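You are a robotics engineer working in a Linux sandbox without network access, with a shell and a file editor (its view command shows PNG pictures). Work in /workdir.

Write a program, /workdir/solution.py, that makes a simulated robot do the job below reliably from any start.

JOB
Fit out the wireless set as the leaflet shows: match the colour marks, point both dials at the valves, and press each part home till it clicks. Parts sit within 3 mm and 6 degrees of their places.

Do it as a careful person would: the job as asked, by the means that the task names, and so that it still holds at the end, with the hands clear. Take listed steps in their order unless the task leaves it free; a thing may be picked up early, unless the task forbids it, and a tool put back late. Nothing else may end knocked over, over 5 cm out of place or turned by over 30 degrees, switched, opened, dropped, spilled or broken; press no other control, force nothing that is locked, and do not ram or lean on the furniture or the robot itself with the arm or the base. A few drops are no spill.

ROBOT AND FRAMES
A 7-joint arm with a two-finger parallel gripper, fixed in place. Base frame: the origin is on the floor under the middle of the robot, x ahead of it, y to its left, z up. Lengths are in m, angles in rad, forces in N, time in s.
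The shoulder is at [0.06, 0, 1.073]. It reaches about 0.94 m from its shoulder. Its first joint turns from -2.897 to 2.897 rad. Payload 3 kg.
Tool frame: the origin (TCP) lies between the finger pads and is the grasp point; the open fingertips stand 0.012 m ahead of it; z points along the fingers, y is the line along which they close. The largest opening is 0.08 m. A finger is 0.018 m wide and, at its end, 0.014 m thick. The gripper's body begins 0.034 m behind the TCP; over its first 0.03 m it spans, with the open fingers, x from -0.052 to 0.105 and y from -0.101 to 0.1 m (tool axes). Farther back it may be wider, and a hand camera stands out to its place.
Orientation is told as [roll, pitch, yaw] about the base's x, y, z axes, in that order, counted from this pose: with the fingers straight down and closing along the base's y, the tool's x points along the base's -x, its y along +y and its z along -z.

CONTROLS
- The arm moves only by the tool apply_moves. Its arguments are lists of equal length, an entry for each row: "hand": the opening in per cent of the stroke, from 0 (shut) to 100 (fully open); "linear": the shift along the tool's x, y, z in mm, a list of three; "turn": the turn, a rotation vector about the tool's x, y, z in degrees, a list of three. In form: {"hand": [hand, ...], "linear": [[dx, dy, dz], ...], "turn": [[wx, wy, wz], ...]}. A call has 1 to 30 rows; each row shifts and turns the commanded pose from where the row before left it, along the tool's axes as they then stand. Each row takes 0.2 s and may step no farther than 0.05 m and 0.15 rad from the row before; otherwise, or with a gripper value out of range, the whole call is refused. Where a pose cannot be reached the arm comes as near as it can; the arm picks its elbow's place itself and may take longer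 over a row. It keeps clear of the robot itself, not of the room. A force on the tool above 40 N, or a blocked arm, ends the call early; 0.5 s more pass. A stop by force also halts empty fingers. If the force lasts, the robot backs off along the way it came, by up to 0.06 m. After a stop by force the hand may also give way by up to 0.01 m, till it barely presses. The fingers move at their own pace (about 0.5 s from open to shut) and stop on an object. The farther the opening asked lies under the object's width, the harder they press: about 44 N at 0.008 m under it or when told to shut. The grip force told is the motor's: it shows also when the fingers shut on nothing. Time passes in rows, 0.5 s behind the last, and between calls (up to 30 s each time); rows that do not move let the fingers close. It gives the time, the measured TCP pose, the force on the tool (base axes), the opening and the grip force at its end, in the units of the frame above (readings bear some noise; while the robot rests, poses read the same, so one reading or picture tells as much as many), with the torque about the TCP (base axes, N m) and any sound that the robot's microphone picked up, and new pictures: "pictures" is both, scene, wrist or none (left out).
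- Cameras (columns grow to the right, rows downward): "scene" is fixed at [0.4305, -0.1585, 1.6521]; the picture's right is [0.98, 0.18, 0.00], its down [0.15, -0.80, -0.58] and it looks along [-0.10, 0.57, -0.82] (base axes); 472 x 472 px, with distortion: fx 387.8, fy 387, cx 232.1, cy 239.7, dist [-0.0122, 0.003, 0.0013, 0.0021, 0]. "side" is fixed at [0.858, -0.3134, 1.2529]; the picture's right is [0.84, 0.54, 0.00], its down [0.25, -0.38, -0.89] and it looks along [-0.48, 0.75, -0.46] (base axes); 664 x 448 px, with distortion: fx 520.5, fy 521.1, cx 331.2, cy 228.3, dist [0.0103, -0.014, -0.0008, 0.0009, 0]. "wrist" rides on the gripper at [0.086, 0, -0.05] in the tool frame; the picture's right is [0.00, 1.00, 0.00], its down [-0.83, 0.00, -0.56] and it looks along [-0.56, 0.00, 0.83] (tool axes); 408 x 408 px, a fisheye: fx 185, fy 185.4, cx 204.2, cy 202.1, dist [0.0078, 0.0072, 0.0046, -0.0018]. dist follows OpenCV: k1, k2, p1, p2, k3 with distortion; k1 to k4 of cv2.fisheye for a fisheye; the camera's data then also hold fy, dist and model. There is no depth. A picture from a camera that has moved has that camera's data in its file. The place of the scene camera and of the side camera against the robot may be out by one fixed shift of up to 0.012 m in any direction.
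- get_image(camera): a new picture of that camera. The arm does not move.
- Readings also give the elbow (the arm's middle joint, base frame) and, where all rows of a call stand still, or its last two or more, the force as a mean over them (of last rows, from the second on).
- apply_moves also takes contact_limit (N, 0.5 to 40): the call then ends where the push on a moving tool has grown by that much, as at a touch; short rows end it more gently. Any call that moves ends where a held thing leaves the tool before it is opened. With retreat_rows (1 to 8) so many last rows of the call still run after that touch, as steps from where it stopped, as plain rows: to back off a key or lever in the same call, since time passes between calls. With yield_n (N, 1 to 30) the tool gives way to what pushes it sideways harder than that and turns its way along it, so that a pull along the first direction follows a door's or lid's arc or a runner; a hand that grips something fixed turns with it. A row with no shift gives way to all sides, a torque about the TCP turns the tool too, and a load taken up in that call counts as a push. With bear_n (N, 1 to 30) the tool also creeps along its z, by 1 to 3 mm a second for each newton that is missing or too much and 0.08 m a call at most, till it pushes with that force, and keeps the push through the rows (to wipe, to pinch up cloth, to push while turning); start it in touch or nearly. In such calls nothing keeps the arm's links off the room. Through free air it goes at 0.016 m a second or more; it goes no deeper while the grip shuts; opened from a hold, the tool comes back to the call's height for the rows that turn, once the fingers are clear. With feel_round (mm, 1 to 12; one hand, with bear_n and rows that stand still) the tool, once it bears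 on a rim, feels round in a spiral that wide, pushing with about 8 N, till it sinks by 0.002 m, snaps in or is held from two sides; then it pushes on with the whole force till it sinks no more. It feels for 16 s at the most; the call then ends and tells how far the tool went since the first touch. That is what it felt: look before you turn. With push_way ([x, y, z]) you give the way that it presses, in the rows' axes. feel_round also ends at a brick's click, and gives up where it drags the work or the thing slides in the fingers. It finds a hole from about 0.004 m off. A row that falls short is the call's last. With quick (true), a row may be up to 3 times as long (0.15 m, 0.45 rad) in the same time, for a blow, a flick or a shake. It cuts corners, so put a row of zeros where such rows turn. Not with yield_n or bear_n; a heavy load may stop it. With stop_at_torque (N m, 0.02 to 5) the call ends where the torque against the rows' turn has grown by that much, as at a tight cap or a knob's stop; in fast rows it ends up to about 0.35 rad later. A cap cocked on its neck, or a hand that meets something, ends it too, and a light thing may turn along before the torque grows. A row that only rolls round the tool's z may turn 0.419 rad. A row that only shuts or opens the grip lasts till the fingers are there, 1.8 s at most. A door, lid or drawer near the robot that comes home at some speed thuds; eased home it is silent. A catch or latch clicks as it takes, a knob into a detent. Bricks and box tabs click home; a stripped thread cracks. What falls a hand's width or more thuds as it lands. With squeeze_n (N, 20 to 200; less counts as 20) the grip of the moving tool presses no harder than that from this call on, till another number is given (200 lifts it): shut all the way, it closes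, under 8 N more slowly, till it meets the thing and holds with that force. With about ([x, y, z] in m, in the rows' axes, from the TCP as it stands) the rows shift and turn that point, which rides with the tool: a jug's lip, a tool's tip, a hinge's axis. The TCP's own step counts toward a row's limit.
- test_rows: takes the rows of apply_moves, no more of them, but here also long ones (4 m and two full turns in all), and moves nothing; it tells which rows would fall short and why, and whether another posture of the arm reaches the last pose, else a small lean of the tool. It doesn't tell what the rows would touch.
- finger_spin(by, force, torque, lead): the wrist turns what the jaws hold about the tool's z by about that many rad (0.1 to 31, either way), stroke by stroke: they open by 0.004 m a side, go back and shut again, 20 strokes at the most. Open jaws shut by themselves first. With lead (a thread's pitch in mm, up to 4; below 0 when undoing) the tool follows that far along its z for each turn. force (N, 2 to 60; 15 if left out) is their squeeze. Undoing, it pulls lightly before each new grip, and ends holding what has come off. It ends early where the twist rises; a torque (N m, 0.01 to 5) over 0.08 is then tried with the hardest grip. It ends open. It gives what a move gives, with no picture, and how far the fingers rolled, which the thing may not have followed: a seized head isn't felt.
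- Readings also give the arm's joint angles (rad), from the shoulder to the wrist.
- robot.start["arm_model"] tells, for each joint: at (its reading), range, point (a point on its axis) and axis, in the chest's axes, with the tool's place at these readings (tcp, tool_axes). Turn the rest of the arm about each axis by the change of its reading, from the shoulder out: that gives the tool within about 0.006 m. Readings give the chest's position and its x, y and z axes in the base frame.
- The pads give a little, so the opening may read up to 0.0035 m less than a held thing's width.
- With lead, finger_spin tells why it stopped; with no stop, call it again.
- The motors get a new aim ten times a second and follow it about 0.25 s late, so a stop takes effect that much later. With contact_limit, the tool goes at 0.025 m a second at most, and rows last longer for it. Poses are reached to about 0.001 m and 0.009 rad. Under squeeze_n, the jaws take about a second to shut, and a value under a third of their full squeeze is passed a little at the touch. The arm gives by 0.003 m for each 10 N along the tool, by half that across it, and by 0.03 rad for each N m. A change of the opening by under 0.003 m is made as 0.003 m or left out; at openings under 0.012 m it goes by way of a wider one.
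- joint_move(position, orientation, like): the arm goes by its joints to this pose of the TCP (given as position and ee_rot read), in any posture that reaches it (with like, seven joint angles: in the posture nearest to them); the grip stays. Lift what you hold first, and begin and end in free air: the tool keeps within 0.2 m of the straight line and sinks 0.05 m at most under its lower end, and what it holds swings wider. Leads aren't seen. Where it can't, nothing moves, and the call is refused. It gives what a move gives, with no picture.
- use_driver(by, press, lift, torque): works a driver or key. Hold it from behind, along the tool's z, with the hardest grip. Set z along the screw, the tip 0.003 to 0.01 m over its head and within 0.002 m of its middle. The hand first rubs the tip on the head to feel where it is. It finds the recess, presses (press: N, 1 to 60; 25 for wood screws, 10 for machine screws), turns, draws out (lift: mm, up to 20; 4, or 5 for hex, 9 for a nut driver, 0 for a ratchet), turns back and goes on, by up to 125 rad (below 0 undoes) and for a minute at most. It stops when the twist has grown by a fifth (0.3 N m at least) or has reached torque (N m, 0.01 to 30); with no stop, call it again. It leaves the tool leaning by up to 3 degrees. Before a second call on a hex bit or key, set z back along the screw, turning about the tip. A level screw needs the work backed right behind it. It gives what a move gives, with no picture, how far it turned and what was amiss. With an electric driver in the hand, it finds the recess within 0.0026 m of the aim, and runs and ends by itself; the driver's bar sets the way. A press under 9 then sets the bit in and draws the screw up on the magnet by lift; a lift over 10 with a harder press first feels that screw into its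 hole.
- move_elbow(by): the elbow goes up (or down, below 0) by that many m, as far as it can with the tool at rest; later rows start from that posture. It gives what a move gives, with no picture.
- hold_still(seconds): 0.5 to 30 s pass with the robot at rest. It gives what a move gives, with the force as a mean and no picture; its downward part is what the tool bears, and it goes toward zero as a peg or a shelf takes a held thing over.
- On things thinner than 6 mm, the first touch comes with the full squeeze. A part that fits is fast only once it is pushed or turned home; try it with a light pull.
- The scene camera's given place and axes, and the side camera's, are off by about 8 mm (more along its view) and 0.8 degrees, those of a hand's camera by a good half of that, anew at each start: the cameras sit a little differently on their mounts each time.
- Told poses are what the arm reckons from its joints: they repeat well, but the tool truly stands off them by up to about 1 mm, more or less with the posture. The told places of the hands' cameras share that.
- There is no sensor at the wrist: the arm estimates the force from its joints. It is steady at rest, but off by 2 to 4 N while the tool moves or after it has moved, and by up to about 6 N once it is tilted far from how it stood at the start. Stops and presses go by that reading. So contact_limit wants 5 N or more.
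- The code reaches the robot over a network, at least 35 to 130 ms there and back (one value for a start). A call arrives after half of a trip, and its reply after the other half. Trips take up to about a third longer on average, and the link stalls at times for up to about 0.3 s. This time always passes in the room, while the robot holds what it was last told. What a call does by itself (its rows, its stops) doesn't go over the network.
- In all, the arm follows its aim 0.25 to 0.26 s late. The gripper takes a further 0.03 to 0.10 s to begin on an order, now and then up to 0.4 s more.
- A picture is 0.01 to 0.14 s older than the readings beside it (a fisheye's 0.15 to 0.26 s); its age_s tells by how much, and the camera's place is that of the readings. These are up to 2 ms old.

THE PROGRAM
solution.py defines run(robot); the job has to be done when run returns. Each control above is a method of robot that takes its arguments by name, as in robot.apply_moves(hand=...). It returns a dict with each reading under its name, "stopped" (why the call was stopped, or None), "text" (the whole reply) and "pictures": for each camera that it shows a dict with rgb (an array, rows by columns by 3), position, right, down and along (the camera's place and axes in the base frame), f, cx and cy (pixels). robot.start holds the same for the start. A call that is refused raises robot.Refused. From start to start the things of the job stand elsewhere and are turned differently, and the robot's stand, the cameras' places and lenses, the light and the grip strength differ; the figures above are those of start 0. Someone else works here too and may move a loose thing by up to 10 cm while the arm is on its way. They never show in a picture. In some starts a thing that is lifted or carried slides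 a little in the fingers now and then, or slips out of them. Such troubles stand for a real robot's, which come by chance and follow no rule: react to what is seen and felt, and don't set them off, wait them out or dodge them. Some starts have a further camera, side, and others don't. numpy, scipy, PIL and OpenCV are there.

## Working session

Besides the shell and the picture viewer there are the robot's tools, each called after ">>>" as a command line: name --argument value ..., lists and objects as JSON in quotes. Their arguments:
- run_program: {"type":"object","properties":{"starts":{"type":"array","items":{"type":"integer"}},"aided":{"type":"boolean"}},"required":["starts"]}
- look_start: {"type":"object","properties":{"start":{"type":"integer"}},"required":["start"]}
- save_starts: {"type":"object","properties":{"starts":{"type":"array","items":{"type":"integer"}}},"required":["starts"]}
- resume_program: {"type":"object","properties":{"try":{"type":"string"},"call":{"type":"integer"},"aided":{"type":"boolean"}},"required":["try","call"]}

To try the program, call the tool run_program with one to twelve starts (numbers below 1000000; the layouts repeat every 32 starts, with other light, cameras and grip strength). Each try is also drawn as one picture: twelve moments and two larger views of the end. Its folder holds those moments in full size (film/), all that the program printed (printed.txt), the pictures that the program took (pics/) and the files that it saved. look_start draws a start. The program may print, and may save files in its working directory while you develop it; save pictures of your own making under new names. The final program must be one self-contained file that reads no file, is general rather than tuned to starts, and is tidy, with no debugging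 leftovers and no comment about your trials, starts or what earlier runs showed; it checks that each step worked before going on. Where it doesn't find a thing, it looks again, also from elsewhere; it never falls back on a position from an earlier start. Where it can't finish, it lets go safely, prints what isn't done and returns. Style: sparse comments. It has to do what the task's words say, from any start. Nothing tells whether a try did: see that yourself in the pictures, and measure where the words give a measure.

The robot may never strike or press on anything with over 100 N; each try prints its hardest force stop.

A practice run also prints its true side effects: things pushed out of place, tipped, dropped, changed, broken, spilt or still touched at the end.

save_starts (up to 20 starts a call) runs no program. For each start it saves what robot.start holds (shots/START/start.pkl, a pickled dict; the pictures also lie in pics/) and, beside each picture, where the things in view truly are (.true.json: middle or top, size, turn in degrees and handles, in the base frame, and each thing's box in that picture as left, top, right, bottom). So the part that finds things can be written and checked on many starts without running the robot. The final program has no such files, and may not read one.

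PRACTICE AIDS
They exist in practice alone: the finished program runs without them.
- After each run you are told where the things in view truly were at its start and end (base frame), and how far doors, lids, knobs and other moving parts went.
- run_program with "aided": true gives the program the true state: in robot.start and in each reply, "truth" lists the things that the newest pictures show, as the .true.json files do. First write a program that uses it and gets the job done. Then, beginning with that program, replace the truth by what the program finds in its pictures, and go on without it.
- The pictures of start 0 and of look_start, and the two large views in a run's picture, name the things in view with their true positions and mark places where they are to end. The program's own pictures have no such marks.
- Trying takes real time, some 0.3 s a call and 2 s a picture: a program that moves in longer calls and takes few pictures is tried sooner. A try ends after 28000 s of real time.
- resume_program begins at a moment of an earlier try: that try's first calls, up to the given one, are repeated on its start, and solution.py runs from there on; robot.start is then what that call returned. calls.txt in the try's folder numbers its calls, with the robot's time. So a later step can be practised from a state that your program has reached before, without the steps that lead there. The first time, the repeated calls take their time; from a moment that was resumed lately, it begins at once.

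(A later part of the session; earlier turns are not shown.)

```bash
cd /workdir; cat src/d_view.py src/e_find.py
```

```text
# ---------------------------------------------------------------- pictures

class View:
    """A picture with its camera; mount is the correction to the camera's told place."""

    def __init__(self, picture, mount=None, tool=None, opening=0.08):
        self.data, self.rgb = picture, picture["rgb"]
        u, _, v = np.linalg.svd(np.array([picture[k] for k in ("right", "down", "along")]).T)
        self.told = Pose(picture["position"], u @ v)
        self.mount = Pose() if mount is None else mount
        self.tool, self.hand = tool, finger_shape(opening, palm_shape())
        self.opening = opening #dev
        self.fisheye = picture["model"] == "fisheye"
        self.focal = np.array([picture["f"], picture["fy"]])
        self.middle = np.array([picture["cx"], picture["cy"]])
        self.image = self.rgb.astype(np.float32) / 150

    @property
    def pose(self):
        return self.told @ self.mount

    def bend(self, theta):
        k, square = self.data["dist"], theta * theta
        return 1 + square * (k[0] + square * (k[1] + square * (k[2] + square * k[3])))

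    def project(self, points):
        pose = self.pose
        local = (points - pose.p) @ pose.R
        flat, z = local[..., :2], local[..., 2:]
        if self.fisheye:
            radius = np.hypot(flat[..., :1], flat[..., 1:]) + 1e-12
            theta = np.minimum(np.arctan2(radius, z), 1.5)
            return flat * (theta * self.bend(theta) / radius) * self.focal + self.middle
        flat = flat / np.maximum(z, 1e-3)
        square = np.minimum((flat * flat).sum(-1, keepdims=True), 2)
        k = self.data["dist"]
        return flat * (1 + square * (k[0] + square * k[1])) * self.focal + self.middle

    def pixels(self, points):
        """Rows and columns of the pixels that show the points."""
        u, v = np.moveaxis((self.project(points) + 0.5).astype(int), -1, 0)
        return np.clip(v, 0, self.rgb.shape[0] - 1), np.clip(u, 0, self.rgb.shape[1] - 1)

    def rays(self, pixels):
        flat = (pixels - self.middle) / self.focal
        radius = theta = np.linalg.norm(flat, axis=-1, keepdims=True) + 1e-12
        if not self.fisheye:
            return unit(np.concatenate([flat, np.ones_like(radius)], -1)) @ self.pose.R.T
        for _ in range(5):
            theta = radius / self.bend(np.minimum(theta, 1.5))
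        return np.concatenate([flat / radius * np.sin(theta), np.cos(theta)], -1) @ self.pose.R.T

    def sees(self, points):
        pixels, size = self.project(points), np.array(self.rgb.shape[1::-1])
        inside = ((pixels > 3) & (pixels < size - 4)).all(1)
        if self.fisheye:
            inside &= np.linalg.norm(pixels - self.middle, axis=1) < size[0] / 2 - 2
        return inside & ~self.hidden(points, self.hand, self.tool) if self.tool else inside

    def hidden(self, points, shape, pose, slack=0.8 * MM):
        eye = pose.inv()(self.pose.p)
        sight = pose.inv()(points) - eye
        return shape.cast(eye, unit(sight))[0] < np.linalg.norm(sight, axis=1) - slack


def sample(image, pixels):
    """Bilinear look-up at an array of pixels with two leading axes."""
    return cv2.remap(image, pixels.astype(np.float32), None, cv2.INTER_LINEAR,
                     borderMode=cv2.BORDER_REPLICATE)


class Edges:
    """The visible edges of a shape in one view, matched to the picture along their normals."""

    def __init__(self, view, shape, pose, others=()):
        edges = shape.edges(pose.inv()(view.pose.p), 0.9 / view.focal[0])
        world = pose(edges[0])
        good = view.sees(world)
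        for other, at in others:
            good &= ~view.hidden(world, other, at, 2 * MM)
        self.view = view
        self.points, self.tangents, self.across, sides = (a[good] for a in edges)
        self.distinct = sides[:, 0] != sides[:, 1]
        self.outward = self.across * np.diff((sides < 0) * 1.0)
        self.change = np.diff(TINT[np.maximum(sides, 0)], axis=1)[:, 0]
        self.plain = np.linalg.norm(self.change, axis=1) < 0.45

    def match(self, pose, reach):
        """Finds the nearest fitting edge within reach pixels; sets found and weight."""
        view, world = self.view, pose(self.points)
        at = view.project(world)
        along = unit(view.project(world + self.tangents @ pose.R.T * 1e-4) - at)
        normal = along[:, ::-1] * [1, -1]
        sideways = view.project(world + self.across @ pose.R.T * 1e-4) - at
        self.normal = normal = normal * np.sign((normal * sideways).sum(1, keepdims=True))
        self.found, self.weight = at, np.zeros(len(at))
        if not len(at):
            return
        offsets = np.arange(-reach - 1, reach + 1.01, 0.25)
        line = at[:, None] + offsets[None, :, None] * normal[:, None]
        profile = sum(sample(view.image, line + s * along[:, None]) for s in (-0.7, 0, 0.7)) / 3
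        slope = (profile[:, 6:] - profile[:, :-6]) / 1.5
        strength = np.where(self.plain[:, None], np.linalg.norm(slope, axis=2),
                            np.einsum("nkc,nc->nk", slope, unit(self.change)))
        offsets = offsets[4:-4]
        before, peak, after = strength[:, :-2], strength[:, 1:-1], strength[:, 2:]
        merit = np.where((peak >= before) & (peak > after), np.maximum(peak, 0), 0)
        best = (np.sqrt(merit) * np.exp(-0.5 * (offsets / (0.8 * reach)) ** 2)).argmax(1)
        rows = np.arange(len(at))
        before, peak, after, merit = (a[rows, best] for a in (before, peak, after, merit))
        fine = 0.125 * (after - before) / np.maximum(2 * peak - before - after, 1e-6)
        self.found = at + normal * (offsets[best] + np.clip(fine, -0.125, 0.125))[:, None]
        self.weight = np.clip((merit - 0.03) / 0.15, 0, 1) * np.where(self.plain, 0.3, 1)

    def errors(self, pose):
        """Pixel errors, world points and the errors' gradients by those points."""
        world = pose(self.points)
        moved = self.view.project(world + np.vstack([np.zeros(3), np.eye(3)])[:, None] * 1e-5)
        offsets = ((moved - self.found) * self.normal).sum(2)
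        return offsets[0], world, (offsets[1:] - offsets[0]).T / 1e-5


def stiffness(shift, turn, axes=np.eye(3)):
    """Weights of a pose prior, from its spreads in mm and degrees along the given axes."""
    weights = np.zeros((6, 6))
    weights[:3, :3] = axes @ np.diag(1 / (np.ones(3) * shift * MM) ** 2) @ axes.T
    weights[3:, 3:] = axes @ np.diag(1 / (np.ones(3) * turn * DEG) ** 2) @ axes.T
    return weights


FLAT = stiffness((30, 30, 0.05), (0.02, 0.02, 30))
UPRIGHT = stiffness(30, (0.02, 0.02, 30))
LOOSE = stiffness(30, 3)


def refine(shape, pose, views, prior, reaches=(4, 3, 2, 1.5), others=(), pivot=(0, 0, 0),
           with_mount=False, anchor=None):
    """Fits the pose to the edges in the views; returns it with the share of edges that agree.

    With with_mount, the views' common mount is fitted too."""
    anchor, mount, share = anchor or pose, views[0].mount, 0.0
    size = 12 if with_mount else 6
    weights = np.zeros((12, 12))
    weights[:6, :6], weights[6:, 6:] = prior, stiffness((5, 5, 12), 0.6)
    for reach in reaches:
        rows, errors, trust, clear = [], [], [], []
        for view in views:
            edges = Edges(view, shape, pose, others)
            edges.match(pose, reach)
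            error, world, slope = edges.errors(pose)
            eye = view.pose
            rows.append(np.c_[slope, np.cross(world - pose(pivot), slope),
                              -slope @ eye.R, -np.cross(world - eye.p, slope) @ eye.R])
            errors.append(error), trust.append(edges.weight), clear.append(edges.distinct)
        rows = np.vstack(rows)[:, :size]
        errors, trust, clear = (np.concatenate(a) for a in (errors, trust, clear))
        if clear.sum() < 8:
            return pose, 0.0
        off = np.r_[pose(pivot) - anchor(pivot), rotvec(pose.R @ anchor.R.T),
                    mount.p, rotvec(mount.R)][:size]
        step, hold = np.zeros(size), weights[:size, :size]
        for _ in range(6):
            w = trust / (1 + ((errors + rows @ step) / (0.3 * reach)) ** 2)
            step = -np.linalg.solve(rows.T @ (rows * w[:, None]) + hold,
                                    rows.T @ (w * errors) + hold @ off)
        pose = pose.turned(rot(step[3:6]), pose(pivot)).shifted(step[:3])
        if with_mount:
            better = mount @ Pose(step[6:9], rot(step[9:]))
            mount.p, mount.R = better.p, better.R
        share = np.mean(((np.abs(errors + rows @ step) < 0.8) & (trust > 0.1))[clear])
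    return pose, share


def plan_view(view, xs, ys, z):
    """The picture laid onto a level plane, with the mask of what it shows."""
    points = np.stack(np.broadcast_arrays(xs[None, :], ys[:, None], z), -1)
    seen = view.sees(points.reshape(-1, 3)).reshape(points.shape[:2])
    return sample(view.image, view.project(points)) * seen[..., None], seen


def find_set(view, table, near=None):
    """The set's pose by its pattern of colour marks, with the strength of the match."""
    cell, centre, span = 4 * MM, (0.2, 0.0), 1.1
    if near is not None:
        cell, centre, span = 2 * MM, near.p[:2], 0.26
    xs, ys = (np.arange(c - span, c + span, cell) for c in centre)
    plan = plan_view(view, xs, ys, table + DECK * MM)[0].astype(np.float32)
    ticks = np.arange(-round(0.2 / cell), round(0.2 / cell) + 1) * cell
    grid = np.stack(np.broadcast_arrays(ticks[None, :], ticks[:, None], -2.0), -1)
    material = SET.cast(2 * EZ, unit(grid.reshape(-1, 3)))[1].reshape(grid.shape[:2])
    pattern = TINT[np.maximum(material, 0)].astype(np.float32)

    def contrast(image):
        image = np.dstack([image.mean(2), 2 * (image[..., 0] - image[..., 1]),
                           2 * (image[..., 1] - image[..., 2])])
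        return cv2.GaussianBlur(image, (0, 0), 1) - cv2.GaussianBlur(image, (0, 0), 0.02 / cell)

    plan, pattern, best = contrast(plan), contrast(pattern), (-1.0, None)
    pattern *= ndimage.binary_dilation(material >= 0, iterations=2)[..., None]
    facing = 0 if near is None else rotvec(near.R)[2] / DEG
    for turn in np.arange(0, 360, 4.0) if near is None else facing + np.arange(-5, 5.1, 1):
        spin = cv2.getRotationMatrix2D((len(ticks) // 2,) * 2, -turn, 1)
        match = cv2.matchTemplate(plan, cv2.warpAffine(pattern, spin, pattern.shape[:2]),
                                  cv2.TM_CCORR)
        energy = cv2.boxFilter((plan * plan).sum(2), -1, (int(0.28 / cell),) * 2, normalize=False)
        half = len(ticks) // 2
        match /= np.sqrt((energy[half:-half, half:-half] + 20) * (pattern * pattern).sum())
        row, column = np.unravel_index(match.argmax(), match.shape)
        if match[row, column] > best[0]:
            where = (xs[column + half], ys[row + half], table)
            best = match[row, column], Pose(where, rot(EZ * turn * DEG))
    return best[1], best[0]


def calibrate(views, near):
    """Fits the camera's mount and the set's pose to views from several sides."""
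    found = []
    for view in views:
        pose, _ = find_set(view, near.p[2], near)
        pose, share = refine(SET, pose, [view], LOOSE, (9, 6, 4, 3, 2))
        if share > 0.5:
            found.append((view, view.pose.inv() @ pose))
    if len(found) < 3:
        return None
    corners = np.array([[x, y, DECK] for x in (-150, 150) for y in (-100, 100)]) * MM

    def unpack(x):
        return Pose(x[:3], rot(x[3:6])), near.turned(rot(EZ * x[9])).shifted(x[6:9])

    def errors(x):
        mount, pose = unpack(x)
        gaps = [(view.told @ mount @ seen)(corners) - pose(corners) for view, seen in found]
        return np.r_[np.ravel(gaps), 0.1 * x[:3]] / MM

    mount, pose = unpack(least_squares(errors, np.zeros(10), loss="soft_l1").x)
    views[0].mount.p, views[0].mount.R = mount.p, mount.R
    pose, share = refine(SET, pose, views, stiffness(30, (0.05, 0.05, 30)), (4, 3, 2, 1.5, 1.5),
                         with_mount=True)
    return pose if share > 0.5 else None


# ---------------------------------------------------------------- reading the table

def blur(image, sigma):
    return cv2.GaussianBlur(image.astype(np.float32), (0, 0), sigma)


def disc(radius):
    return cv2.getStructuringElement(cv2.MORPH_ELLIPSE, (2 * radius + 1,) * 2)


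def read_colours(view, frame, usual=None):
    """Sets view.bare, the plain table, and view.evidence: for each material a map from -1 to 1.

    Returns the table's colour; usual is that colour from an earlier picture."""
    height, width = view.rgb.shape[:2]
    log = np.log(blur(view.rgb, 0.5) + 12)
    colour = np.dstack([log.mean(2), log[..., 0] - log[..., 1], log[..., 2] - log[..., 1]])
    soft = blur(colour, 0.8)
    contrast = np.sqrt(np.maximum(blur(soft ** 2, 1.5) - blur(soft, 1.5) ** 2, 0).sum(2))
    pixels = np.dstack(np.meshgrid(np.arange(0, width, 2), np.arange(0, height, 2))) + 0.5
    rays = view.rays(pixels.reshape(-1, 2))
    depth = (frame.p[2] - view.pose.p[2]) / np.minimum(rays[:, 2], -0.02)
    ground = view.pose.p + rays * depth[:, None]
    x, y, _ = frame.inv()(ground).T
    nearby = (np.abs(x) < 0.42) & (y < 0.11) & (y > -0.43) & ((np.abs(x) > 0.23) | (y < -0.14))
    maps = np.c_[view.sees(ground), nearby * (depth / view.focal[0]) ** 2]
    seen, area = cv2.split(cv2.resize(maps.reshape(*pixels.shape), (width, height)))
    view.seen = ndimage.binary_erosion(seen > 0.5, iterations=2)

    base, leeway = (np.array([4.8, 0, 0]), [1, 0.25, 0.25]) if usual is None else (usual, [0.8, 0.14, 0.14])
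    grey = view.seen & (np.abs(soft - base) < leeway).all(2)
    grain = np.percentile(contrast[grey], 20) if grey.any() else 0.01
    smooth = ndimage.binary_opening(grey & (contrast < 0.018 + 1.3 * grain), iterations=2)
    labels, _ = ndimage.label(smooth)
    bare = (np.bincount(labels.ravel(), (area * smooth).ravel()) > 0.0015)[labels] & smooth
    base = np.median(soft[bare], axis=0) if bare.any() else base
    coarse = cv2.resize(np.dstack([soft, np.ones_like(contrast)]) * bare[..., None], None,
                        fx=0.25, fy=0.25, interpolation=cv2.INTER_AREA)
    local = blur(coarse, 4) + 0.1 * blur(coarse, 12) + 1e-3 * np.r_[base, 1]
    colour -= cv2.resize(local[..., :3] / local[..., 3:], (width, height))

    likely = np.array([(1 + (((colour - mean) / spread) ** 2).sum(2) / 6) ** -4.5 / spread.prod()
                       for mean, spread in zip(np.float32(MEAN), np.float32(SPREAD))])
    busy = np.clip((contrast - grain) / 0.06, 0.02, 1)
    likely[[MATERIAL[name] for name in ("silver", "glass", "brass")]] *= busy
    likely[MATERIAL["silver"]] += 0.3 * busy * likely[MATERIAL["white"]]
    likely[MATERIAL["table"]] *= 1.3 - busy
    otherwise = 0.05 * likely.sum(0) + 0.25 * likely[:3].sum(0) + 0.3
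    view.evidence = np.clip(np.log(likely / otherwise) / 2, -1, 1) * view.seen
    view.colour = colour * np.float32([1, 2, 2])
    plain = view.evidence[:2].max(0) > 0
    view.bare = ndimage.binary_dilation(bare, iterations=12, mask=plain | bare)
    return base


< truncated lines 299-302 >
...points = pose(shape.skin(12)[0])
    pixels = view.project(points[(points - view.pose.p) @ view.pose.R[:, 2] > 0])
    low = np.clip(pixels.min(0, initial=1e3) - 8, 0, size).astype(int)
    high = np.clip(pixels.max(0, initial=-1e3) + 8, low, size).astype(int)
    u, v = (a.ravel() for a in np.mgrid[low[0]:high[0], low[1]:high[1]])
    depth, material = shape.cast(pose.inv()(view.pose.p), view.rays(np.c_[u, v] + 0.0) @ pose.R)
    hit = material >= 0
    return (v[hit], u[hit]), depth[hit], material[hit]


class Terrain:
    """Heights of whatever stands on the table, carved out by the pictures."""

    CELL, CORNER, SIZE = 4 * MM, np.array([-0.8, -0.56]), (400, 230)
    LEVELS = np.array([2, 10, 21, 30, 42, 56, 72, 90, 110, 135, 160, 190]) * MM
    TALL, BOARD = 0.32, 0.02

    def __init__(self, frame):
        self.frame = frame
        self.places = self.CORNER + np.dstack(np.indices(self.SIZE)) * self.CELL
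        x, y = np.moveaxis(self.places, 2, 0)
        leaflet = np.minimum(3 * (y - 0.102), self.TALL)  # it leans back, away from the set
        self.height = np.where((np.abs(x) < 0.3) & (y > 0.105), leaflet, self.TALL)
        self.wood = np.zeros(self.SIZE)
        self.table = self.boards = np.zeros(self.SIZE, bool)

    def cells(self, points):
        index = np.rint((self.frame.inv()(points)[..., :2] - self.CORNER) / self.CELL)
        return tuple(np.moveaxis(np.clip(index, 0, np.array(self.SIZE) - 1).astype(int), -1, 0))

    def points(self, where, z):
        return self.frame(np.c_[self.places[where], np.full(where.sum(), z)])

    def carve(self, view, chassis):
        wood = ndimage.binary_opening(view.evidence[MATERIAL["wood"]] > 0, iterations=2)
        floor = np.select([view.bare, wood], [0, self.BOARD], 1)
        (v, u), depth, _ = paint(view, PLINTH, chassis)
        hit = view.pose.p[2] + depth * view.rays(np.c_[u, v] + 0.0)[:, 2] - self.frame.p[2]
        floor[v, u] = np.where(view.seen[v, u], hit + MM, 1)
        for z in self.LEVELS:
            where = self.height > z
            self.height[where] = np.where(floor[view.pixels(self.points(where, z))] < z, z,
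                                          self.height[where])
        where = self.height > self.BOARD
        points = self.points(where, self.BOARD)
        at = view.pixels(points)
        self.wood[where] += (wood[at] - 0.5) * view.seen[at] / ((points - view.pose.p) ** 2).sum(1)

    def outline(self):
        """Finds the table's extent and the wooden boards on it."""
        def filled(mask):
            hull = cv2.convexHull(np.argwhere(mask)[:, ::-1].astype(np.int32))
            box = np.int32(cv2.boxPoints(cv2.minAreaRect(hull)).round())
            corners = box if cv2.contourArea(hull) > 0.8 * cv2.contourArea(box) else hull
            return cv2.fillConvexPoly(np.zeros(self.SIZE, np.uint8), corners, 1) > 0

        x, y = np.moveaxis(self.places, 2, 0)
        bare = ndimage.binary_opening(self.height < 5 * MM, iterations=4)
        front = np.median(np.where(bare, y, 0).min(1)[np.abs(x[:, 0]) < 0.45])
        self.table = (y > front) & (y < 0.2) & (np.abs(x) < 0.65)
        wood = (self.wood > 5) & (self.height > self.BOARD) & (y > front + 0.02) & (y < 0.2)
        labels, count = ndimage.label(ndimage.binary_opening(wood, iterations=2))
        for mask in (labels == label for label in range(1, count + 1)):
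            if mask.sum() * self.CELL ** 2 > 0.004:
                self.boards = self.boards | filled(mask)
        self.height[y < front + 0.02] = self.LEVELS[0]

    def clear(self, shape, pose, margin):
        """Forgets a thing that is known by its model."""
        mask = np.zeros(self.SIZE, np.uint8)
        mask[self.cells(pose(shape.skin(3)[0]))] = 1
        distance = cv2.distanceTransform(1 - mask, cv2.DIST_L2, 5) * self.CELL
        shade = (distance < 2.5 * margin) & (self.height < 0.025)
        self.height[(distance <= margin) | shade] = self.LEVELS[0]

    def floor(self):
        return np.maximum(np.where(self.height > 5 * MM, self.height, 0), self.boards * self.BOARD)

    def exposed(self):
        """Where a loose part may lie: on the table, with open ground around it."""
        low = blur((self.floor() < 0.05) & self.table, 0.03 / self.CELL) > 0.45
        return low & ndimage.binary_erosion(self.table, iterations=4)


# ---------------------------------------------------------------- finding the parts

class Search:
    """Looks for parts in what the things that are known leave unexplained."""

    LEVELS = np.array([10, 25, 45, 65]) * MM

    def __init__(self, views, terrain, known):
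        self.views, self.terrain, self.known = views, terrain, []
        self.table, boards = terrain.frame.p[2], terrain.boards * terrain.BOARD
        self.solid, self.ground = cv2.erode(boards, disc(3)), cv2.dilate(boards, disc(4))
        self.depth = [np.where(view.seen, np.inf, 0) for view in views]
        self.claimed = [np.zeros(view.seen.shape, np.float32) for view in views]
        for shape, pose in known:
            self.explain(shape, pose)

    def explain(self, shape, pose):
        self.known.append((shape, pose))
        if shape is SET:
            cells = self.terrain.cells(pose(SET.skin(3)[0]))
            self.solid[cells], self.ground[cells] = DECK * MM, BLOCK_TOP * MM
        for view, depth, claimed in zip(self.views, self.depth, self.claimed):
            at, distance, material = paint(view, shape, pose)
            fits = np.zeros_like(claimed)
            fits[at] = np.maximum(view.evidence[(material, *at)], 0.3)
            depth[at] = np.minimum(depth[at], distance)
            np.maximum(claimed, cv2.dilate(fits, disc(1)), out=claimed)

    def read(self, index, points, materials):
        """Evidence for these materials at these points, and how clearly they are seen."""
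        view = self.views[index]
        v, u = view.pixels(points)
        square = ((points - view.pose.p) ** 2).sum(-1)
        free = square < self.depth[index][v, u] ** 2
        evidence = view.evidence[materials, v, u] - self.claimed[index][v, u]
        return np.maximum(evidence, -1) * free, free / square

    def blobs(self, kind, where, count):
        """The likeliest places of a kind among the marked cells of the terrain."""
        terrain = self.terrain
        near = cv2.dilate(np.uint8(where), disc(8)) > 0
        points = terrain.points(near, 0)[:, None] + self.LEVELS[:, None] * EZ
        materials = np.array([MATERIAL[name] for name in KINDS[kind].looks])[:, None, None]
        total, weight = 0.0, 2.0
        for index in range(len(self.views)):
            evidence, clear = self.read(index, points, materials)
            total, weight = total + (evidence.max(0) + 0.5) * clear, weight + clear
        plan = np.zeros((*terrain.SIZE, len(self.LEVELS)))
        plan[near] = np.maximum(total / weight, 0)
        sigma = KINDS[kind].blob * MM / terrain.CELL
        strength = (blur(plan, sigma) - blur(plan, 2.5 * sigma)) * where[..., None]
        peaks = np.argwhere((strength == ndimage.maximum_filter(strength, 7)) & (strength > 0.04))
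        peaks = peaks[np.argsort(-strength[tuple(peaks.T)])[:count]]
        return [terrain.frame([*terrain.places[i, j], self.LEVELS[k]]) for i, j, k in peaks]

    def nearest(self, place, count):
        around = place + np.vstack([np.eye(3), -np.eye(3)]) * 0.01
        clear = [self.read(index, around, 0)[1].mean() for index in range(len(self.views))]
        return [index for index in np.argsort(clear)[::-1][:count] if clear[index] > 0]

    def agreement(self, shape, p, R, chosen):
        """How much of the shape's surface has its colour in the views, for an array of poses."""
        (points, normals, materials, _), exposure = shape.skin(7), shape.exposure(7)
        world = points @ R.transpose(0, 2, 1) + p[:, None]
        pale = np.isin(materials, [MATERIAL["white"], MATERIAL["silver"]])
        doubt = pale & (R[:, 2] @ normals.T < 0.5)
        total, whole = 0.0, 1e-9
        for index in chosen:
            eye = np.einsum("nji,nj->ni", R, self.views[index].pose.p - p)
            facing = exposure[(eye @ SIGHTS.T).argmax(1)]
            evidence, clear = self.read(index, world, materials)
            evidence = np.where(doubt, 0.4 * evidence + 0.2, evidence)
            total += (facing * evidence * clear).sum(1)
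            whole += exposure.sum(1).mean() * np.mean(clear)
        return total / whole

    def sharpness(self, rim, p, R, chosen):
        """How plainly the views show an outline, for an array of poses."""
        points, across = (a @ R.transpose(0, 2, 1) for a in rim)
        total, whole = 0.0, 1e-9
        for view in (self.views[index] for index in chosen):
            distance = np.linalg.norm(view.pose.p - p[0])
            a, b = (sample(view.colour, view.project(points + p[:, None] + side * across))
                    for side in np.array([-1.3, 1.3]) * distance / view.focal[0])
            total += np.tanh(np.linalg.norm(a - b, axis=2) / 0.5).mean(1) / distance ** 2
            whole += distance ** -2
        return total / whole

    def settle(self, kind, place, rest, chosen):
        """The best pose near a place that rests in the given way (None: in any way)."""
        shape, middle = SHAPES[kind], KINDS[kind].middle
        random, spread = np.random.default_rng(0), np.ones(6)
        if rest:
            R = sweep = rot(np.linspace(0, np.pi, 20)[:, None] * EZ) @ rest.R
            points, _, across, sides = shape.edges(rest.R[2] + middle, 0.5 * MM)
            rim = [a[sides[:, 0] != sides[:, 1]][::2] for a in (points, across)]
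            spread[2:5] = rest.height is None, 0, 0
            place = np.r_[place[:2], self.table + rest.height] if rest.height else place
        else:
            R = Rotation.random(600, random_state=0).as_matrix()
        centres = np.tile(place, (len(R), 1))
        for scale in (1, 1, 0.7, 0.5, 0.3, 0.15, 0):
            p = centres - R @ middle
            if not rest:
                points = shape.skin(7)[0] @ R.transpose(0, 2, 1) + p[:, None]
                p[:, 2] += (self.solid[self.terrain.cells(points)] + self.table - points[..., 2]).max(1)
            score = self.agreement(shape, p, R, chosen)
            order = np.argsort(-score - (1.5 * self.sharpness(rim, p, R, chosen) if rest else 0))
            best = score[order[0]], Pose(p[order[0]], R[order[0]])
            count = 50 if rest else 150
            parents = order[(np.linspace(0, 1, count) ** 2 * count / 5 * scale).astype(int)]
            noise = random.normal(size=(count, 6)) * spread * scale
            noise[0] = 0
            centres = centres[parents] + noise[:, :3] * 5 * MM
            R = rot(noise[:, 3:] * 0.3) @ R[parents]
            if rest and scale > 0.4:
                centres[-len(sweep):], R[-len(sweep):] = centres[0], sweep
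        return best

    def pointer(self, pose, chosen):
        """The dial's pose turned to where its white line lies."""
        turns = rot(np.arange(0, 360, 3)[:, None] * DEG * EZ)
        line = np.c_[np.zeros(8), np.linspace(5, 13, 8), np.full(8, 24.5)] * MM
        points, bright = pose(line @ turns.transpose(0, 2, 1)), 0.0
        for index in chosen:
            view = self.views[index]
            grey = sample(view.image, view.project(points)).mean(2)
            bright += (grey * self.read(index, points, 0)[1]).mean(1)
        bright = ndimage.gaussian_filter1d(bright, 1, mode="wrap") \
            - ndimage.gaussian_filter1d(bright, 8, mode="wrap")
        return pose @ Pose(R=turns[bright.argmax()])

    def apart(self, shape, pose, chosen):
        """The share of the part's outline that has plain ground or a known thing beside it."""
        votes = [0.0]
        for index in chosen:
            view = self.views[index]
            edges = Edges(view, shape, pose)
            beside = pose(edges.points + 5 * MM * edges.outward)[edges.outward.any(1)]
            v, u = view.pixels(beside)
            ground = (view.evidence[:3, v, u].max(0) > -0.3) | view.bare[v, u]
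            votes += list((ground | (self.claimed[index][v, u] > 0))[view.seen[v, u]])
        return np.mean(votes)

    def support(self, shape, pose):
        """How far the part would float above the highest ground under it."""
        points = pose(shape.skin(7)[0])
        cells = self.terrain.cells(points)
        if self.terrain.table[cells].mean() < 0.7 or points[:, 2].min() < self.table - 5 * MM:
            return np.inf
        return (points[:, 2] - self.table - self.ground[cells]).min()

    def rate(self, kind, pose, prior, chosen):
        """Fits a part's edges from a pose; returns a merit, about 1 for a good match, and the fit."""
        shape, views = SHAPES[kind], [self.views[index] for index in chosen]
        others = [(other, at) for other, at in self.known
                  if other in SHAPES.values() and np.linalg.norm(at.p - pose.p) < 0.1]
        for reaches in (4, 3, 2), (2, 1.5):
            pose = self.pointer(pose, chosen) if kind == "dial" else pose
            pose, share = refine(shape, pose, views, prior, reaches, others, KINDS[kind].middle)
        score = self.agreement(shape, pose.p[None], pose.R[None], chosen)[0]
        merit = (np.clip(score + 0.2, 0, 1) * share * self.apart(shape, pose, chosen)) ** 0.5
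        return merit * np.interp(self.support(shape, pose), (5 * MM, 15 * MM), (1, 0)), pose

    def examine(self, kind, place, rests=None):
        """The merit and pose of the part that best explains what is seen at a place."""
        chosen, best = self.nearest(place, 4), (0.0, None)
        tries = [(*self.settle(kind, place, rest, chosen), rest)
                 for rest in rests or KINDS[kind].rests + [None] if chosen]
        for score, pose, rest in tries:
            if score > max(0.03, 0.6 * max(t[0] for t in tries)):
                prior = stiffness(10, 15) if not rest else FLAT if rest.height else UPRIGHT
                merit, pose = self.rate(kind, pose, prior, chosen)
                best = max(best, (merit * (1 if rest else 0.92), pose), key=lambda t: t[0])
        return best

    def find(self, kind, count, where, doubted=()):
        """Up to count poses of a kind among the marked cells, the best first."""
        tries, middle = [], KINDS[kind].middle
        for place in self.blobs(kind, where, count + 7):
            if sum(merit > 0.7 for merit, _ in tries) < count:
                merit, pose = self.examine(kind, place)
                merit -= 0.25 * any(np.linalg.norm((place - other)[:2]) < 0.025 for other in doubted)
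                same = [t for t in tries if pose and np.linalg.norm(pose(middle) - t[1](middle)) < 0.02]
                if merit > max([0.35] + [t[0] for t in same]):
                    tries = [t for t in tries if t not in same] + [(merit, pose)]
        found = sorted(tries, key=lambda t: -t[0])[:count]
        for _, pose in found:
            self.explain(SHAPES[kind], pose)
        return found
```

```bash
cd /workdir; cat src/f_arm.py src/g_plan.py
```

```text
# ---------------------------------------------------------------- the arm

class Kinematics:
    def __init__(self, start):
        model = start["arm_model"]
        chest = Pose(start["chest position"], np.array(start["chest axes"]).T)
        self.zero = np.array(model["at"])
        self.low, self.high = np.array(model["range"]).T
        self.points, self.axes = chest(model["point"]), unit(model["axis"] @ chest.R.T)
        self.tool = chest @ Pose(model["tcp"], np.array(model["tool_axes"]).T)
        self.shoulder = self.points[1]

    def forward(self, q):
        """Tool places and axes, joint places and axes, for an array of postures."""
        R, t = np.broadcast_to(np.eye(3), (len(q), 3, 3)), np.zeros((len(q), 3))
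        points, axes = [], []
        for point, axis, turn in zip(self.points, self.axes, (q - self.zero).T[..., None, None]):
            points.append(R @ point + t), axes.append(R @ axis)
            cross = np.cross(np.eye(3), axis)
            R = R @ (np.eye(3) + np.sin(turn) * cross + (1 - np.cos(turn)) * (cross @ cross))
            t = points[-1] - R @ point
        return R @ self.tool.p + t, R @ self.tool.R, np.stack(points, 1), np.stack(axes, 1)

    def solve(self, poses, seeds=None):
        """Elbow-up postures for the poses and their room to the nearest limit (< 0: no way)."""
        p, R = poses.p, poses.R
        if seeds is None:
            q = np.tile([0, 0.4, 0, 1.9, 0, 1.1, 0.0], (len(p), 1))
            wrist = p - 0.2 * R[:, :, 2] - self.shoulder
            q[:, 0] = np.arctan2(wrist[:, 1], wrist[:, 0])
            _, now, _, axes = self.forward(q)
            change = R @ now.transpose(0, 2, 1)
            twist = Rotation.from_matrix(change).as_quat()
            q[:, 6] = 2 * np.arctan2((twist[:, :3] * axes[:, 6]).sum(1), twist[:, 3])
        else:
            q = np.array(seeds, float)
        for step in range(24):
            at, now, points, axes = self.forward(q)
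            error = np.c_[p - at, 0.3 * rotvec(R @ now.transpose(0, 2, 1))]
            J = np.concatenate([np.cross(axes, at[:, None] - points), 0.3 * axes], 2)
            back = J @ np.linalg.inv(J.transpose(0, 2, 1) @ J + 1e-4 * np.eye(6))
            wish = -0.5 * q * (np.arange(7) == 2) * (step < 18)
            error -= np.einsum("nj,nji->ni", wish, J)
            move = wish + np.einsum("nji,ni->nj", back, error)
            q += move / np.maximum(1, np.abs(move).max(1, keepdims=True) / 0.4)
            q[:, 3] = np.maximum(q[:, 3], 0.55)
        if seeds is None:
            middle = (self.low[6] + self.high[6]) / 2
            q[:, 6] = (q[:, 6] - middle + np.pi) % (2 * np.pi) + middle - np.pi
        room = np.minimum(np.minimum(q - self.low, self.high - q).min(1), q[:, 3] - 0.55)
        return q, np.where(np.linalg.norm(error, axis=1) < MM, room, -1.0)


class Trouble(Exception):
    """Things are not as they were taken to be."""


class Arm:
    CAMERA = np.array([0.086, 0, -0.05])

    def __init__(self, robot):
        self.robot, self.reading = robot, robot.start
        self.kinematics = Kinematics(robot.start)
        self.aim, self.opening = self.pose, 0.08
        self.mount, self.clicked = Pose(), False

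    @property
    def pose(self):
        turn = Rotation.from_euler("xyz", self.reading["ee_rot"]).as_matrix()
        return Pose(self.reading["position"], turn @ DOWN)

    @property
    def joints(self):
        return np.array(self.reading["joint angles"])

    @property
    def width(self):
        return self.reading["width"]

    @property
    def force(self):
        return np.array(self.reading["ft_force"])

    def take(self, reading, aim):
        self.reading = reading
        self.aim = self.pose if reading["stopped"] else aim
        self.clicked |= bool(re.search(r"heard:.*(snap|click)", reading["text"]))
        dev_reading(self) #dev
        return reading["stopped"]

    def follow(self, *poses, step=0.04, rest=0, **options):
        """Goes through the poses in straight lines; returns why it stopped, if it did."""
        path = [self.aim]
        for goal in poses:
            last = path[-1]
            count = int(np.ceil(max(np.linalg.norm(goal.p - last.p) / step, 1e-3,
                                    np.linalg.norm(rotvec(goal.R @ last.R.T)) / 0.14)))
            path += [last.towards(goal, (i + 1) / count) for i in range(count)]
        path += [path[-1]] * rest
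        rows = [a.inv() @ b for a, b in zip(path, path[1:])]
        for first in range(0, len(rows), 30):
            batch = rows[first:first + 30]
            reading = self.robot.apply_moves(
                hand=[float(self.opening / 0.08 * 100)] * len(batch),
                linear=[(row.p / MM).tolist() for row in batch],
                turn=[(rotvec(row.R) / DEG).tolist() for row in batch], **options)
            if self.take(reading, path[first + len(batch)]):
                return reading["stopped"]
        return None

    def swing(self, goal, q):
        """Goes by the joints to a pose, in pieces that stray little from straight lines."""
        way = np.linspace(self.joints, q, 21)
        p, R, _, _ = self.kinematics.forward(way)
        if (np.linalg.norm(p - np.linspace(p[0], p[-1], 21), axis=1).max() > 0.13
                or p[:, 2].min() < min(p[0, 2], p[-1, 2]) - 0.03):
            self.swing(Pose(p[10], R[10]), way[10])
        angles = Rotation.from_matrix(goal.R @ DOWN).as_euler("xyz")
        reading = self.robot.joint_move(position=goal.p.tolist(), orientation=angles.tolist(),
                                        like=q.tolist())
        if self.take(reading, goal):
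            raise Trouble(reading["stopped"])

    def settle(self, goal, **options):
        """Goes to a pose and takes out what error is left."""
        stopped = self.follow(goal, rest=1, **options)
        for _ in range(2):
            error = goal.p - self.pose.p
            if not stopped and 0.45 * MM < np.linalg.norm(error) < 4 * MM:
                stopped = self.follow(self.aim.shifted(error), rest=1)
        return stopped

    def press(self, limit, lowest):
        """Pushes straight down, giving way to the sides, till it clicks."""
        while not self.clicked and self.force[2] < limit and self.pose.p[2] > lowest:
            aside = self.force * [1, 1, 0]
            aside *= 0.2 * (np.linalg.norm(aside) > 1.5)
            down = np.clip((limit - self.force[2]) / 6, 1, 2)
            stopped = self.follow(self.aim.shifted((aside - down * EZ) * MM), rest=1)
            note("press", (self.pose.p[2] - lowest) / MM, self.force, (self.pose.p - self.aim.p) / MM) #dev
            if stopped or self.pose.p[2] - self.aim.p[2] > 0.035:
                break
        self.follow(Pose(self.pose.p, self.aim.R), rest=1)

    def grip(self, opening):
        if abs(opening - self.opening) > 0.5 * MM:
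            self.opening = float(np.clip(opening, 0, 0.08))
            self.follow(rest=1)

    def look(self):
        picture = self.robot.get_image(camera="wrist")["pictures"]["wrist"]
        return View(picture, self.mount, self.pose, self.width)


# ---------------------------------------------------------------- the hand and its grasps

def hull_points(shape, step):
    """Points over the boxes of a shape, their edges and corners included."""
    points = []
    for centre, half, _ in shape.boxes:
        ticks = [np.linspace(-1, 1, int(2 * h / (step * MM)) + 2) for h in half]
        grid = np.stack(np.meshgrid(*ticks), -1).reshape(-1, 3)
        points.append(centre + half * grid[np.abs(grid).max(1) == 1])
    return np.vstack(points)


def body_points():
    body = palm_shape().box("black", (-41.5, 0, -64), (23, 33, 38))
    body.box("white", (0, -55, -131), (70, 66, 38))
    camera = Pose(np.array([92.7, 0, -67.5]) * MM, rot(EY * -34 * DEG))
    stalk = np.linspace((30, 0, -95), (88, 0, -70), 10)[:, None] + 6 * np.vstack([np.eye(3), -np.eye(3)])
    wrist = round_shape("white", [(45, -230), (45, -112)])
    return np.vstack([hull_points(body, 11), stalk.reshape(-1, 3) * MM, wrist.skin(14)[0],
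                      camera(hull_points(Shape().box("black", (0, 0, 0), (25, 25, 25)), 7))])


BODY, FINGERS = body_points(), hull_points(finger_shape(0.002), 6)


def finger_points(opening):
    return FINGERS + np.sign(FINGERS) * EY * (np.asarray(opening)[..., None, None] / 2 - MM)


class Grasps(namedtuple("Grasps", "tool width cost")):
    """Tool poses in a part's frame, with the part's width there and what each costs."""

    def best(self, cost, count):
        order = np.argsort(cost)[:count]
        order = order[np.isfinite(cost[order])]
        return Grasps(self.tool[order], self.width[order], cost[order])


@lru_cache(None)
def fitting_grasps(kind):
    """Ways to hold a kind while it is pushed in; its symmetries give the others."""
    ways = []

    def add(x, z, width, cost, tilt, yaw=0, roll=0):
        tool = Pose(np.array([x, 0, z]) * MM, lean(yaw, tilt)).turned(rot(EX * roll * DEG), np.zeros(3))
        ways.append((tool.shifted(KINDS[kind].middle * (kind in COILS)), width * MM,
                     cost + abs(tilt) / 60 + abs(roll) / 20))

    def tip(tilt):
        return 12 * np.cos(tilt * DEG) + 9 * abs(np.sin(tilt * DEG))

    if kind == "knob":
        for tilt in range(-70, 71, 10):
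            add(0, max(3.5 + tip(tilt), 11), 24, 0, tilt)
    elif kind == "dial":
        for yaw, tilt in product(range(0, 360, 15), range(-60, 61, 15)):
            add(0, 8.5 + tip(tilt), 32, 0, tilt, yaw)
    elif kind in VALVES:
        for tilt, back in product(range(-65, 66, 5), (2.5, 6)):
            add(back * np.sin(tilt * DEG), 60 + back * np.cos(tilt * DEG), 40, back / 12, tilt)
    else:
        width = 2 * COILS[kind] if kind in COILS else 34
        heights = (4, 7) if kind in COILS else (17, 21) if kind == "link" else (20, 24)
        rolls = (0, -12, 12, -24, 24) if kind in COILS else (0,)
        tilts = (0, 15, 30, 35, 38, 41, 45, 50, 55, 60, 68)
        for z, tilt, side, roll in product(heights, tilts, (-1, 1), rolls):
            x = np.interp(tilt, (0, 35, 60, 90), (0, 8.5, 8.5, 6))
            drop = np.interp(tilt, (45, 90), (0, 4))
            add(side * x, z - drop, width, (z > heights[0]) * 0.3, side * tilt, roll=roll)
    tools, widths, costs = zip(*ways)
    return Grasps(stack(tools), np.array(widths), np.array(costs))


def symmetries(kind):
    return spins(1 if kind == "dial" else 24 if kind == "knob" or kind in VALVES else 2)


def table_rests(kind):
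    """The poses in which a kind rests on the table, with its centre over the origin."""
    for rest in KINDS[kind].rests[kind in PLUGS:2 if kind in VALVES else 3]:
        height = rest.height - rest.R[2] @ KINDS[kind].middle if rest.height else 0
        yield Pose(np.r_[-rest.R[:2] @ centre_of(kind), height], rest.R)


def usable(kind, grasps, rest, count):
    """The best of the grasps with which the hand clears the table at a rest."""
    tools = (rest @ symmetries(kind))[:, None] @ grasps.tool
    level = (np.abs(tools.R[..., 2, 1]) < 0.1) & (tools.R[..., 2, 2] < -0.3)
    low = np.where(level, (tools.R[..., 2, :] @ BODY.T).min(2) + tools.p[..., 2], 0).max(0)
    return grasps.best(np.where(low > 2 * MM, grasps.cost, np.inf), count)


@lru_cache(None)
def centre_of(kind):
    points, _, _, areas = SHAPES[kind].skin(2.5)
    return EZ * np.average(points[:, 2], weights=areas)


def levelled(kind, pose):
    """The same pose with a round part's y axis laid level."""
    z = pose.R[:, 2]
    if len(symmetries(kind).p) < 3 or abs(z[2]) > 0.98:
        return pose
    y = unit(np.cross(z, EZ))
    return Pose(pose.p, np.c_[np.cross(y, z), y, z])


def pinches(kind, pose):
    """Any firm ways to lift a part as it lies."""
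    points, normals, _, _ = SHAPES[kind].skin(2.5)
    centre, side = centre_of(kind), pose.R[:, 1 if abs(pose.R[2, 1]) < 0.7 else 0]
    yaw, tilt, roll = combinations(range(0, 180, 15), (-40, -30, -20, -10, 0, 10, 20, 30, 40),
                                   (0, -8, 8, -16, 16, -24, 24))
    along, back = combinations((0, -7, 7) + (-16, 16, -30, 30) * (kind in VALVES), (3, 7, 11, 15)) * MM
    axes = pose.R.T @ lean(yaw + np.arctan2(side[1], side[0]) / DEG + 90, tilt, roll)
    ways = []
    for R, cost in zip(axes, np.abs(tilt) / 60 + np.abs(roll) / 12):
        local, facing = (points - centre) @ R, normals @ R[:, 1]
        x, z = np.abs(local[:, 0] - along[:, None]), local[:, 2] + back[:, None]
        pad, swept = (x < 7 * MM) & (z > -6 * MM) & (z < 10 * MM), (x < 13 * MM) & (z < 14 * MM)
        spots, skew, span = [], 0.0, 0.0
        for sign in (-1, 1):
            out = np.where(pad, sign * local[:, 1], -1)
            touch = out > out.max(1, keepdims=True) - 0.5 * MM
            touch = touch / touch.sum(1, keepdims=True)
            spots.append(touch @ local)
            skew = np.maximum(skew, np.arccos(np.clip(sign * touch @ facing, -1, 1)))
            span = np.maximum(span, np.where(swept, sign * local[:, 1], -1).max(1) - out.max(1))
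        across = spots[1] - spots[0]
        skew = np.maximum(skew, np.arccos(unit(across)[:, 1])) / DEG
        for i in np.flatnonzero((skew < 24) & (span < 3 * MM) & (across[:, 1] > 0.012)
                                & ~((x < 0.024) & (z < -0.031)).any(1)):
            tool = Pose(centre + R @ [along[i], (spots[0] + spots[1])[i, 1] / 2, -back[i]], R)
            total = cost + (skew[i] / 14) ** 2 + abs(along[i]) / 0.015 + back[i] / 0.012
            ways += [(tool @ spin, across[i, 1] + 2 * span[i], total) for spin in spins(2)]
    tools, widths, costs = zip(*ways)
    return Grasps(stack(tools), np.array(widths), np.array(costs))


# ---------------------------------------------------------------- planning

class Room:
    """What the hand has to keep clear of, and what a pose of the tool costs."""

    MARGINS = np.array([0, 2, 4, 8, 14, 24]) * MM
    PENALTIES = np.array([np.inf, 7, 3, 1.2, 0.5, 0.15, 0])
    GAPS = {0.018: 0, 0.011: 0.5, 0.007: 2}

    def __init__(self, terrain, things, kinematics, failures=()):
        self.terrain, self.kinematics, self.failures = terrain, kinematics, failures
        self.cell = terrain.CELL / 2
        self.onto = terrain.frame.inv().shifted(np.r_[self.cell - terrain.CORNER, 0])
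        self.height = np.kron(terrain.floor(), np.ones((2, 2))).astype(np.float32)
        for shape, pose in things:
            points = (self.onto @ pose)(shape.skin(1.5)[0])
            np.maximum.at(self.height.ravel(), self.cells(points), points[:, 2])
        grown = [cv2.dilate(self.height, disc(round(margin / self.cell))) for margin in self.MARGINS]
        self.maps = [heights.ravel() + MM + margin / 4 for heights, margin in zip(grown, self.MARGINS)]

    def cells(self, points):
        rows, columns = self.height.shape
        i, j = ((points[..., axis] / self.cell).astype(np.int32) for axis in (0, 1))
        return np.clip(i, 0, rows - 1) * columns + np.clip(j, 0, columns - 1)

    def clearance(self, poses, points, graze=False):
        """How many of the MARGINS the points keep at each pose; with graze, not from the table."""
        kept = np.zeros(len(poses.p), int)
        for some in np.array_split(np.arange(len(kept)), len(kept) // 200 + 1):
            world = (self.onto @ poses[some])(points[some] if points.ndim > 2 else points)
            cells, z, left = self.cells(world), world[..., 2], np.arange(len(some))
            z = np.where(z > 1.5 * MM, np.maximum(z, 8 * MM), 0) if graze else z
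            for heights in self.maps:
                left = left[(z[left] > heights[cells[left]]).all(1)]
                kept[some[left]] += 1
        return kept

    def forearm(self, q):
        _, _, points, axes = self.kinematics.forward(q)
        wrist, back = points[:, 5], unit(points[:, 3] - points[:, 5])
        centres = [wrist + 0.1 * along * back + 0.05 * side * axes[:, 5]
                   for along, side in ((0, -1), (0, 1), (1, -1), (1, 1), (2, 0))]
        balls = np.stack(centres, 1)[:, :, None] + 0.062 * SIGHTS[:70:2]
        return self.clearance(Pose(np.zeros((len(q), 3))), balls.reshape(len(q), 175, 3))

    def costs(self, tools, widths, gaps=None):
        """The cost of each tool pose (inf where it cannot be taken) and the opening for it."""
        size, gaps = tools.p.shape[:-1], gaps or self.GAPS
        tools = Pose(tools.p.reshape(-1, 3), tools.R.reshape(-1, 3, 3))
        widths = np.broadcast_to(widths, size).ravel()
        cost, opening = np.full(len(widths), np.inf), widths.astype(float)
        free = np.flatnonzero((tools.R[:, 2, 2] < -0.3) & (np.abs(tools.R[:, 2, 1]) < 0.55))
        free = free[self.clearance(tools[free], BODY[::13]) > 0]
        for gap, penalty in gaps.items():
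            some = free[(cost[free] > penalty) & (widths[free] + gap <= 0.08)]
            kept = self.clearance(tools[some], finger_points(widths[some] + gap), graze=True)
            better = self.PENALTIES[kept] + penalty < cost[some]
            cost[some[better]] = self.PENALTIES[kept[better]] + penalty
            opening[some[better]] = widths[some[better]] + gap
        free = np.flatnonzero(np.isfinite(cost))
        cost[free] += self.PENALTIES[self.clearance(tools[free], BODY)]
        free = np.flatnonzero(np.isfinite(cost))
        if len(free):
            q, room = self.kinematics.solve(tools[free])
            cost[free] += (self.PENALTIES[self.forearm(q)] + 3 * np.abs(tools.R[free, 2, 1])
                           + np.interp(room, (0.02, 0.1, 0.25, 0.5), (4, 1.5, 0.4, 0), left=np.inf)
                           + np.interp(q[:, 5], (-0.3, 0, 0.2, 0.5), (1, 1.5, 0.5, 0)))
        for failed in self.failures:
            alike = np.einsum("nij,ij->n", tools.R, failed.R) > 2.9
            cost += 3 * (alike & (np.linalg.norm(tools.p - failed.p, axis=1) < 0.012))
        return cost.reshape(size), opening.reshape(size)

    def holds(self, grasps, poses, gaps=None):
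        """Costs and openings of each grasp (columns) on a part at each pose (rows)."""
        return self.costs(poses[:, None] @ grasps.tool, grasps.width, gaps)

    def placings(self, kind, seat):
        """The fitting grasps, with what they cost at a seat."""
        grasps = fitting_grasps(kind)
        cost = self.holds(grasps, seat @ symmetries(kind), SEAT_GAPS)[0].min(0)
        return grasps.best(grasps.cost + cost, 200)

    def open_spots(self, count):
        """Places on the table with the most room around them, within easy reach."""
        terrain = self.terrain
        free = (self.height[::2, ::2] < 5 * MM) & terrain.table
        room = cv2.distanceTransform(np.uint8(free), cv2.DIST_L2, 5) * terrain.CELL
        places = terrain.points(np.ones_like(free), 0).reshape(*free.shape, 3)
        reach = np.linalg.norm((places - self.kinematics.shoulder)[..., :2], axis=2)
        awkward = 0.2 * np.abs(reach - 0.54) + 0.04 * np.abs(terrain.places[..., 0])
        merit = np.where(room > 0.045, np.minimum(room, 0.085) - awkward, -np.inf)
        while count and np.isfinite(merit.max()):
            spot, count = places[np.unravel_index(merit.argmax(), merit.shape)], count - 1
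            merit[np.linalg.norm(places - spot, axis=2) < 0.09] = -np.inf
            yield spot

    def passes(self, q, points):
        """How many of the MARGINS the arm keeps on the way through these postures."""
        way = np.vstack([np.linspace(a, b, int(np.abs(a - b).max() / 0.04) + 2) for a, b in zip(q, q[1:])])
        tools = Pose(*self.kinematics.forward(way)[:2])
        return min(self.clearance(tools.shifted(-0.015 * EZ), points).min(), self.forearm(way).min())


SEAT_GAPS = {0.011: 0, 0.007: 0.5, 0.005: 1.5}

# The tool takes a part of this width at start and leaves it at end; a drag has no width.
Move = namedtuple("Move", "cost width start opening end release goal seated")
NO_MOVE = Move(np.inf, *[None] * 7)


def cheapest(moves):
    return min([NO_MOVE, *moves], key=lambda move: move.cost)


def plan_fitting(room, kind, pose, seat, placings):
    """From where a part lies to its seat, in one grasp."""
    starts, ends = pose @ symmetries(kind), seat @ symmetries(kind)
    picks, openings = room.holds(placings, starts)
    total = picks + placings.cost
    if not np.isfinite(total).any():
        return NO_MOVE
    i, way = np.unravel_index(total.argmin(), total.shape)
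    tool = placings.tool[way]
    places, releases = room.costs(ends @ tool, placings.width[way], SEAT_GAPS)
    j = places.argmin()
    return Move(total[i, way], placings.width[way], starts[i] @ tool, openings[i, way],
                ends[j] @ tool, releases[j], ends[j], True)


def varied(room, grasps, pose, count):
    """A few cheap grasps of a part at a pose that differ from each other."""
    cost = grasps.cost + room.holds(grasps, pose[None])[0][0]
    chosen, ranking = np.full(len(cost), np.inf), cost.copy()
    for _ in range(count):
        i = ranking.argmin()
        chosen[i], ranking[i] = cost[i], np.inf
        ranking += np.einsum("nij,ij->n", grasps.tool.R, grasps.tool.R[i]) > 2.8
    return grasps.best(chosen, count)


def plan_staging(room, kind, pose, lifts, placings=None):
    """From where a part lies to an open spot, so that it can be fitted from there."""
    moves = []
    for spot, rest in product(list(room.open_spots(3)), table_rests(kind)) if len(lifts.cost) else ():
        goals = Pose(spot, room.terrain.frame.R) @ spins(24) @ rest
        costs, releases = room.holds(lifts, goals.shifted(EZ * MM))
        costs += lifts.cost + angle(rest.R[2], pose.R[2]) + (kind in VALVES and rest.R[2, 2] > 0.5)
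        some = np.flatnonzero(np.isfinite(costs.min(1)))
        if placings and len(some):
            then = usable(kind, placings, rest, 12)
            again = room.costs((goals[some, None] @ symmetries(kind))[:, :, None] @ then.tool, then.width)[0]
            costs[some] += (again + then.cost).min((1, 2), initial=np.inf)[:, None]
        i, way = np.unravel_index(costs.argmin(), costs.shape)
        start, end = pose @ lifts.tool[way], goals[i] @ lifts.tool[way]
        opening = room.costs(start[None], lifts.width[way])[1][0]
        moves.append(Move(costs[i, way], lifts.width[way], start, opening, end, releases[i, way],
                          goals[i], False))
    return cheapest(moves)


def fingertips(places, edge=0.009):
    """Tool poses that set the shut fingertips on one of the places, and how awkward each is."""
    which, yaw, tilt = combinations(range(len(places)), range(0, 360, 15), (0, 10, 20, 30, 40, 48, -10, -20))
    R = lean(yaw, tilt)
    reach = 0.012 * R[:, :, 2] - edge * np.sign(tilt)[:, None] * R[:, :, 0]
    return Pose(places[which.astype(int)] - reach, R), np.abs(tilt) / 60 + 1.5 * which


def plan_drag(room, kind, pose, grasps):
    """Shut fingertips on top of a part slide it to where it can be lifted, or on the way there."""
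    points = pose(SHAPES[kind].skin(3)[0])
    if points[:, 2].min() > room.terrain.frame.p[2] + 12 * MM or pose.R[2, 2] > 0.9 and kind in PLUGS + VALVES:
        return NO_MOVE
    centre = pose(EZ * 0.016 if kind in COILS else KINDS[kind].middle)
    top = points[points[:, 2] > points[:, 2].max() - 1.5 * MM]
    nearest = top[np.linalg.norm(top - room.kinematics.shoulder, axis=1).argmin()]
    touches = np.array([np.r_[centre[:2], top[:, 2].max()], nearest + 3 * MM * unit(top.mean(0) - nearest)])
    hands, awkward = fingertips(touches[:1 + (kind in PLUGS)])

    def effort(tools):
        return room.costs(tools.shifted(-MM * EZ), 0, {0: 0})[0]

    starts = effort(hands) + awkward
    some = np.argsort(starts)[:24]
    hands, starts = hands[some], starts[some]

    headings = (0, 12, 168, 180, 192, 348) if kind in VALVES else range(0, 360, 15)
    heading, length = combinations(headings, (12, 24, 40, 60, 90, 130))
    heading = heading * DEG + np.arctan2(pose.R[1, 2], pose.R[0, 2])
    shifts = np.c_[np.cos(heading), np.sin(heading), 0 * heading] * length[:, None] * MM
    swept = room.onto(points + shifts[:, None, None] * np.linspace(0, 1, 14)[:, None, None])
    overlap = (np.maximum(swept[..., 2], 8 * MM) < room.maps[0][room.cells(swept)]).mean(2)
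    fine = (np.diff(overlap) < 0.01).all(1) & (overlap[:, -1] == 0)
    shifts = shifts[fine & room.terrain.exposed()[room.terrain.cells(centre + shifts)]]
    way = np.max([effort(hands.shifted(share * shifts[:, None])) for share in (0.33, 0.67, 1)], 0)
    way = 0.6 * np.maximum(way, starts) + 0.1 * (way + starts) + np.linalg.norm(shifts, axis=1)[:, None] / 0.08
    some = np.flatnonzero(np.isfinite(way.min(1)))
    if not len(some):
        return NO_MOVE
    grasps = grasps.best(np.where(np.arange(len(grasps.cost)) % 5 == 0, grasps.cost, np.inf), 150)
    lifted = (room.holds(grasps, pose.shifted(shifts[some]))[0] + grasps.cost).min(1, initial=np.inf)
    reach = np.linalg.norm((centre + shifts[some] - room.kinematics.shoulder)[:, :2], axis=1)
    total = way[some] + np.minimum(lifted, 18 + 80 * np.maximum(reach - 0.7, 0))[:, None]
    i, hand = np.unravel_index(total.argmin(), total.shape)
    shift = shifts[some[i]]
    return Move(total[i, hand], 0, hands[hand], 0, hands[hand].shifted(shift), 0, pose.shifted(shift), False)
```

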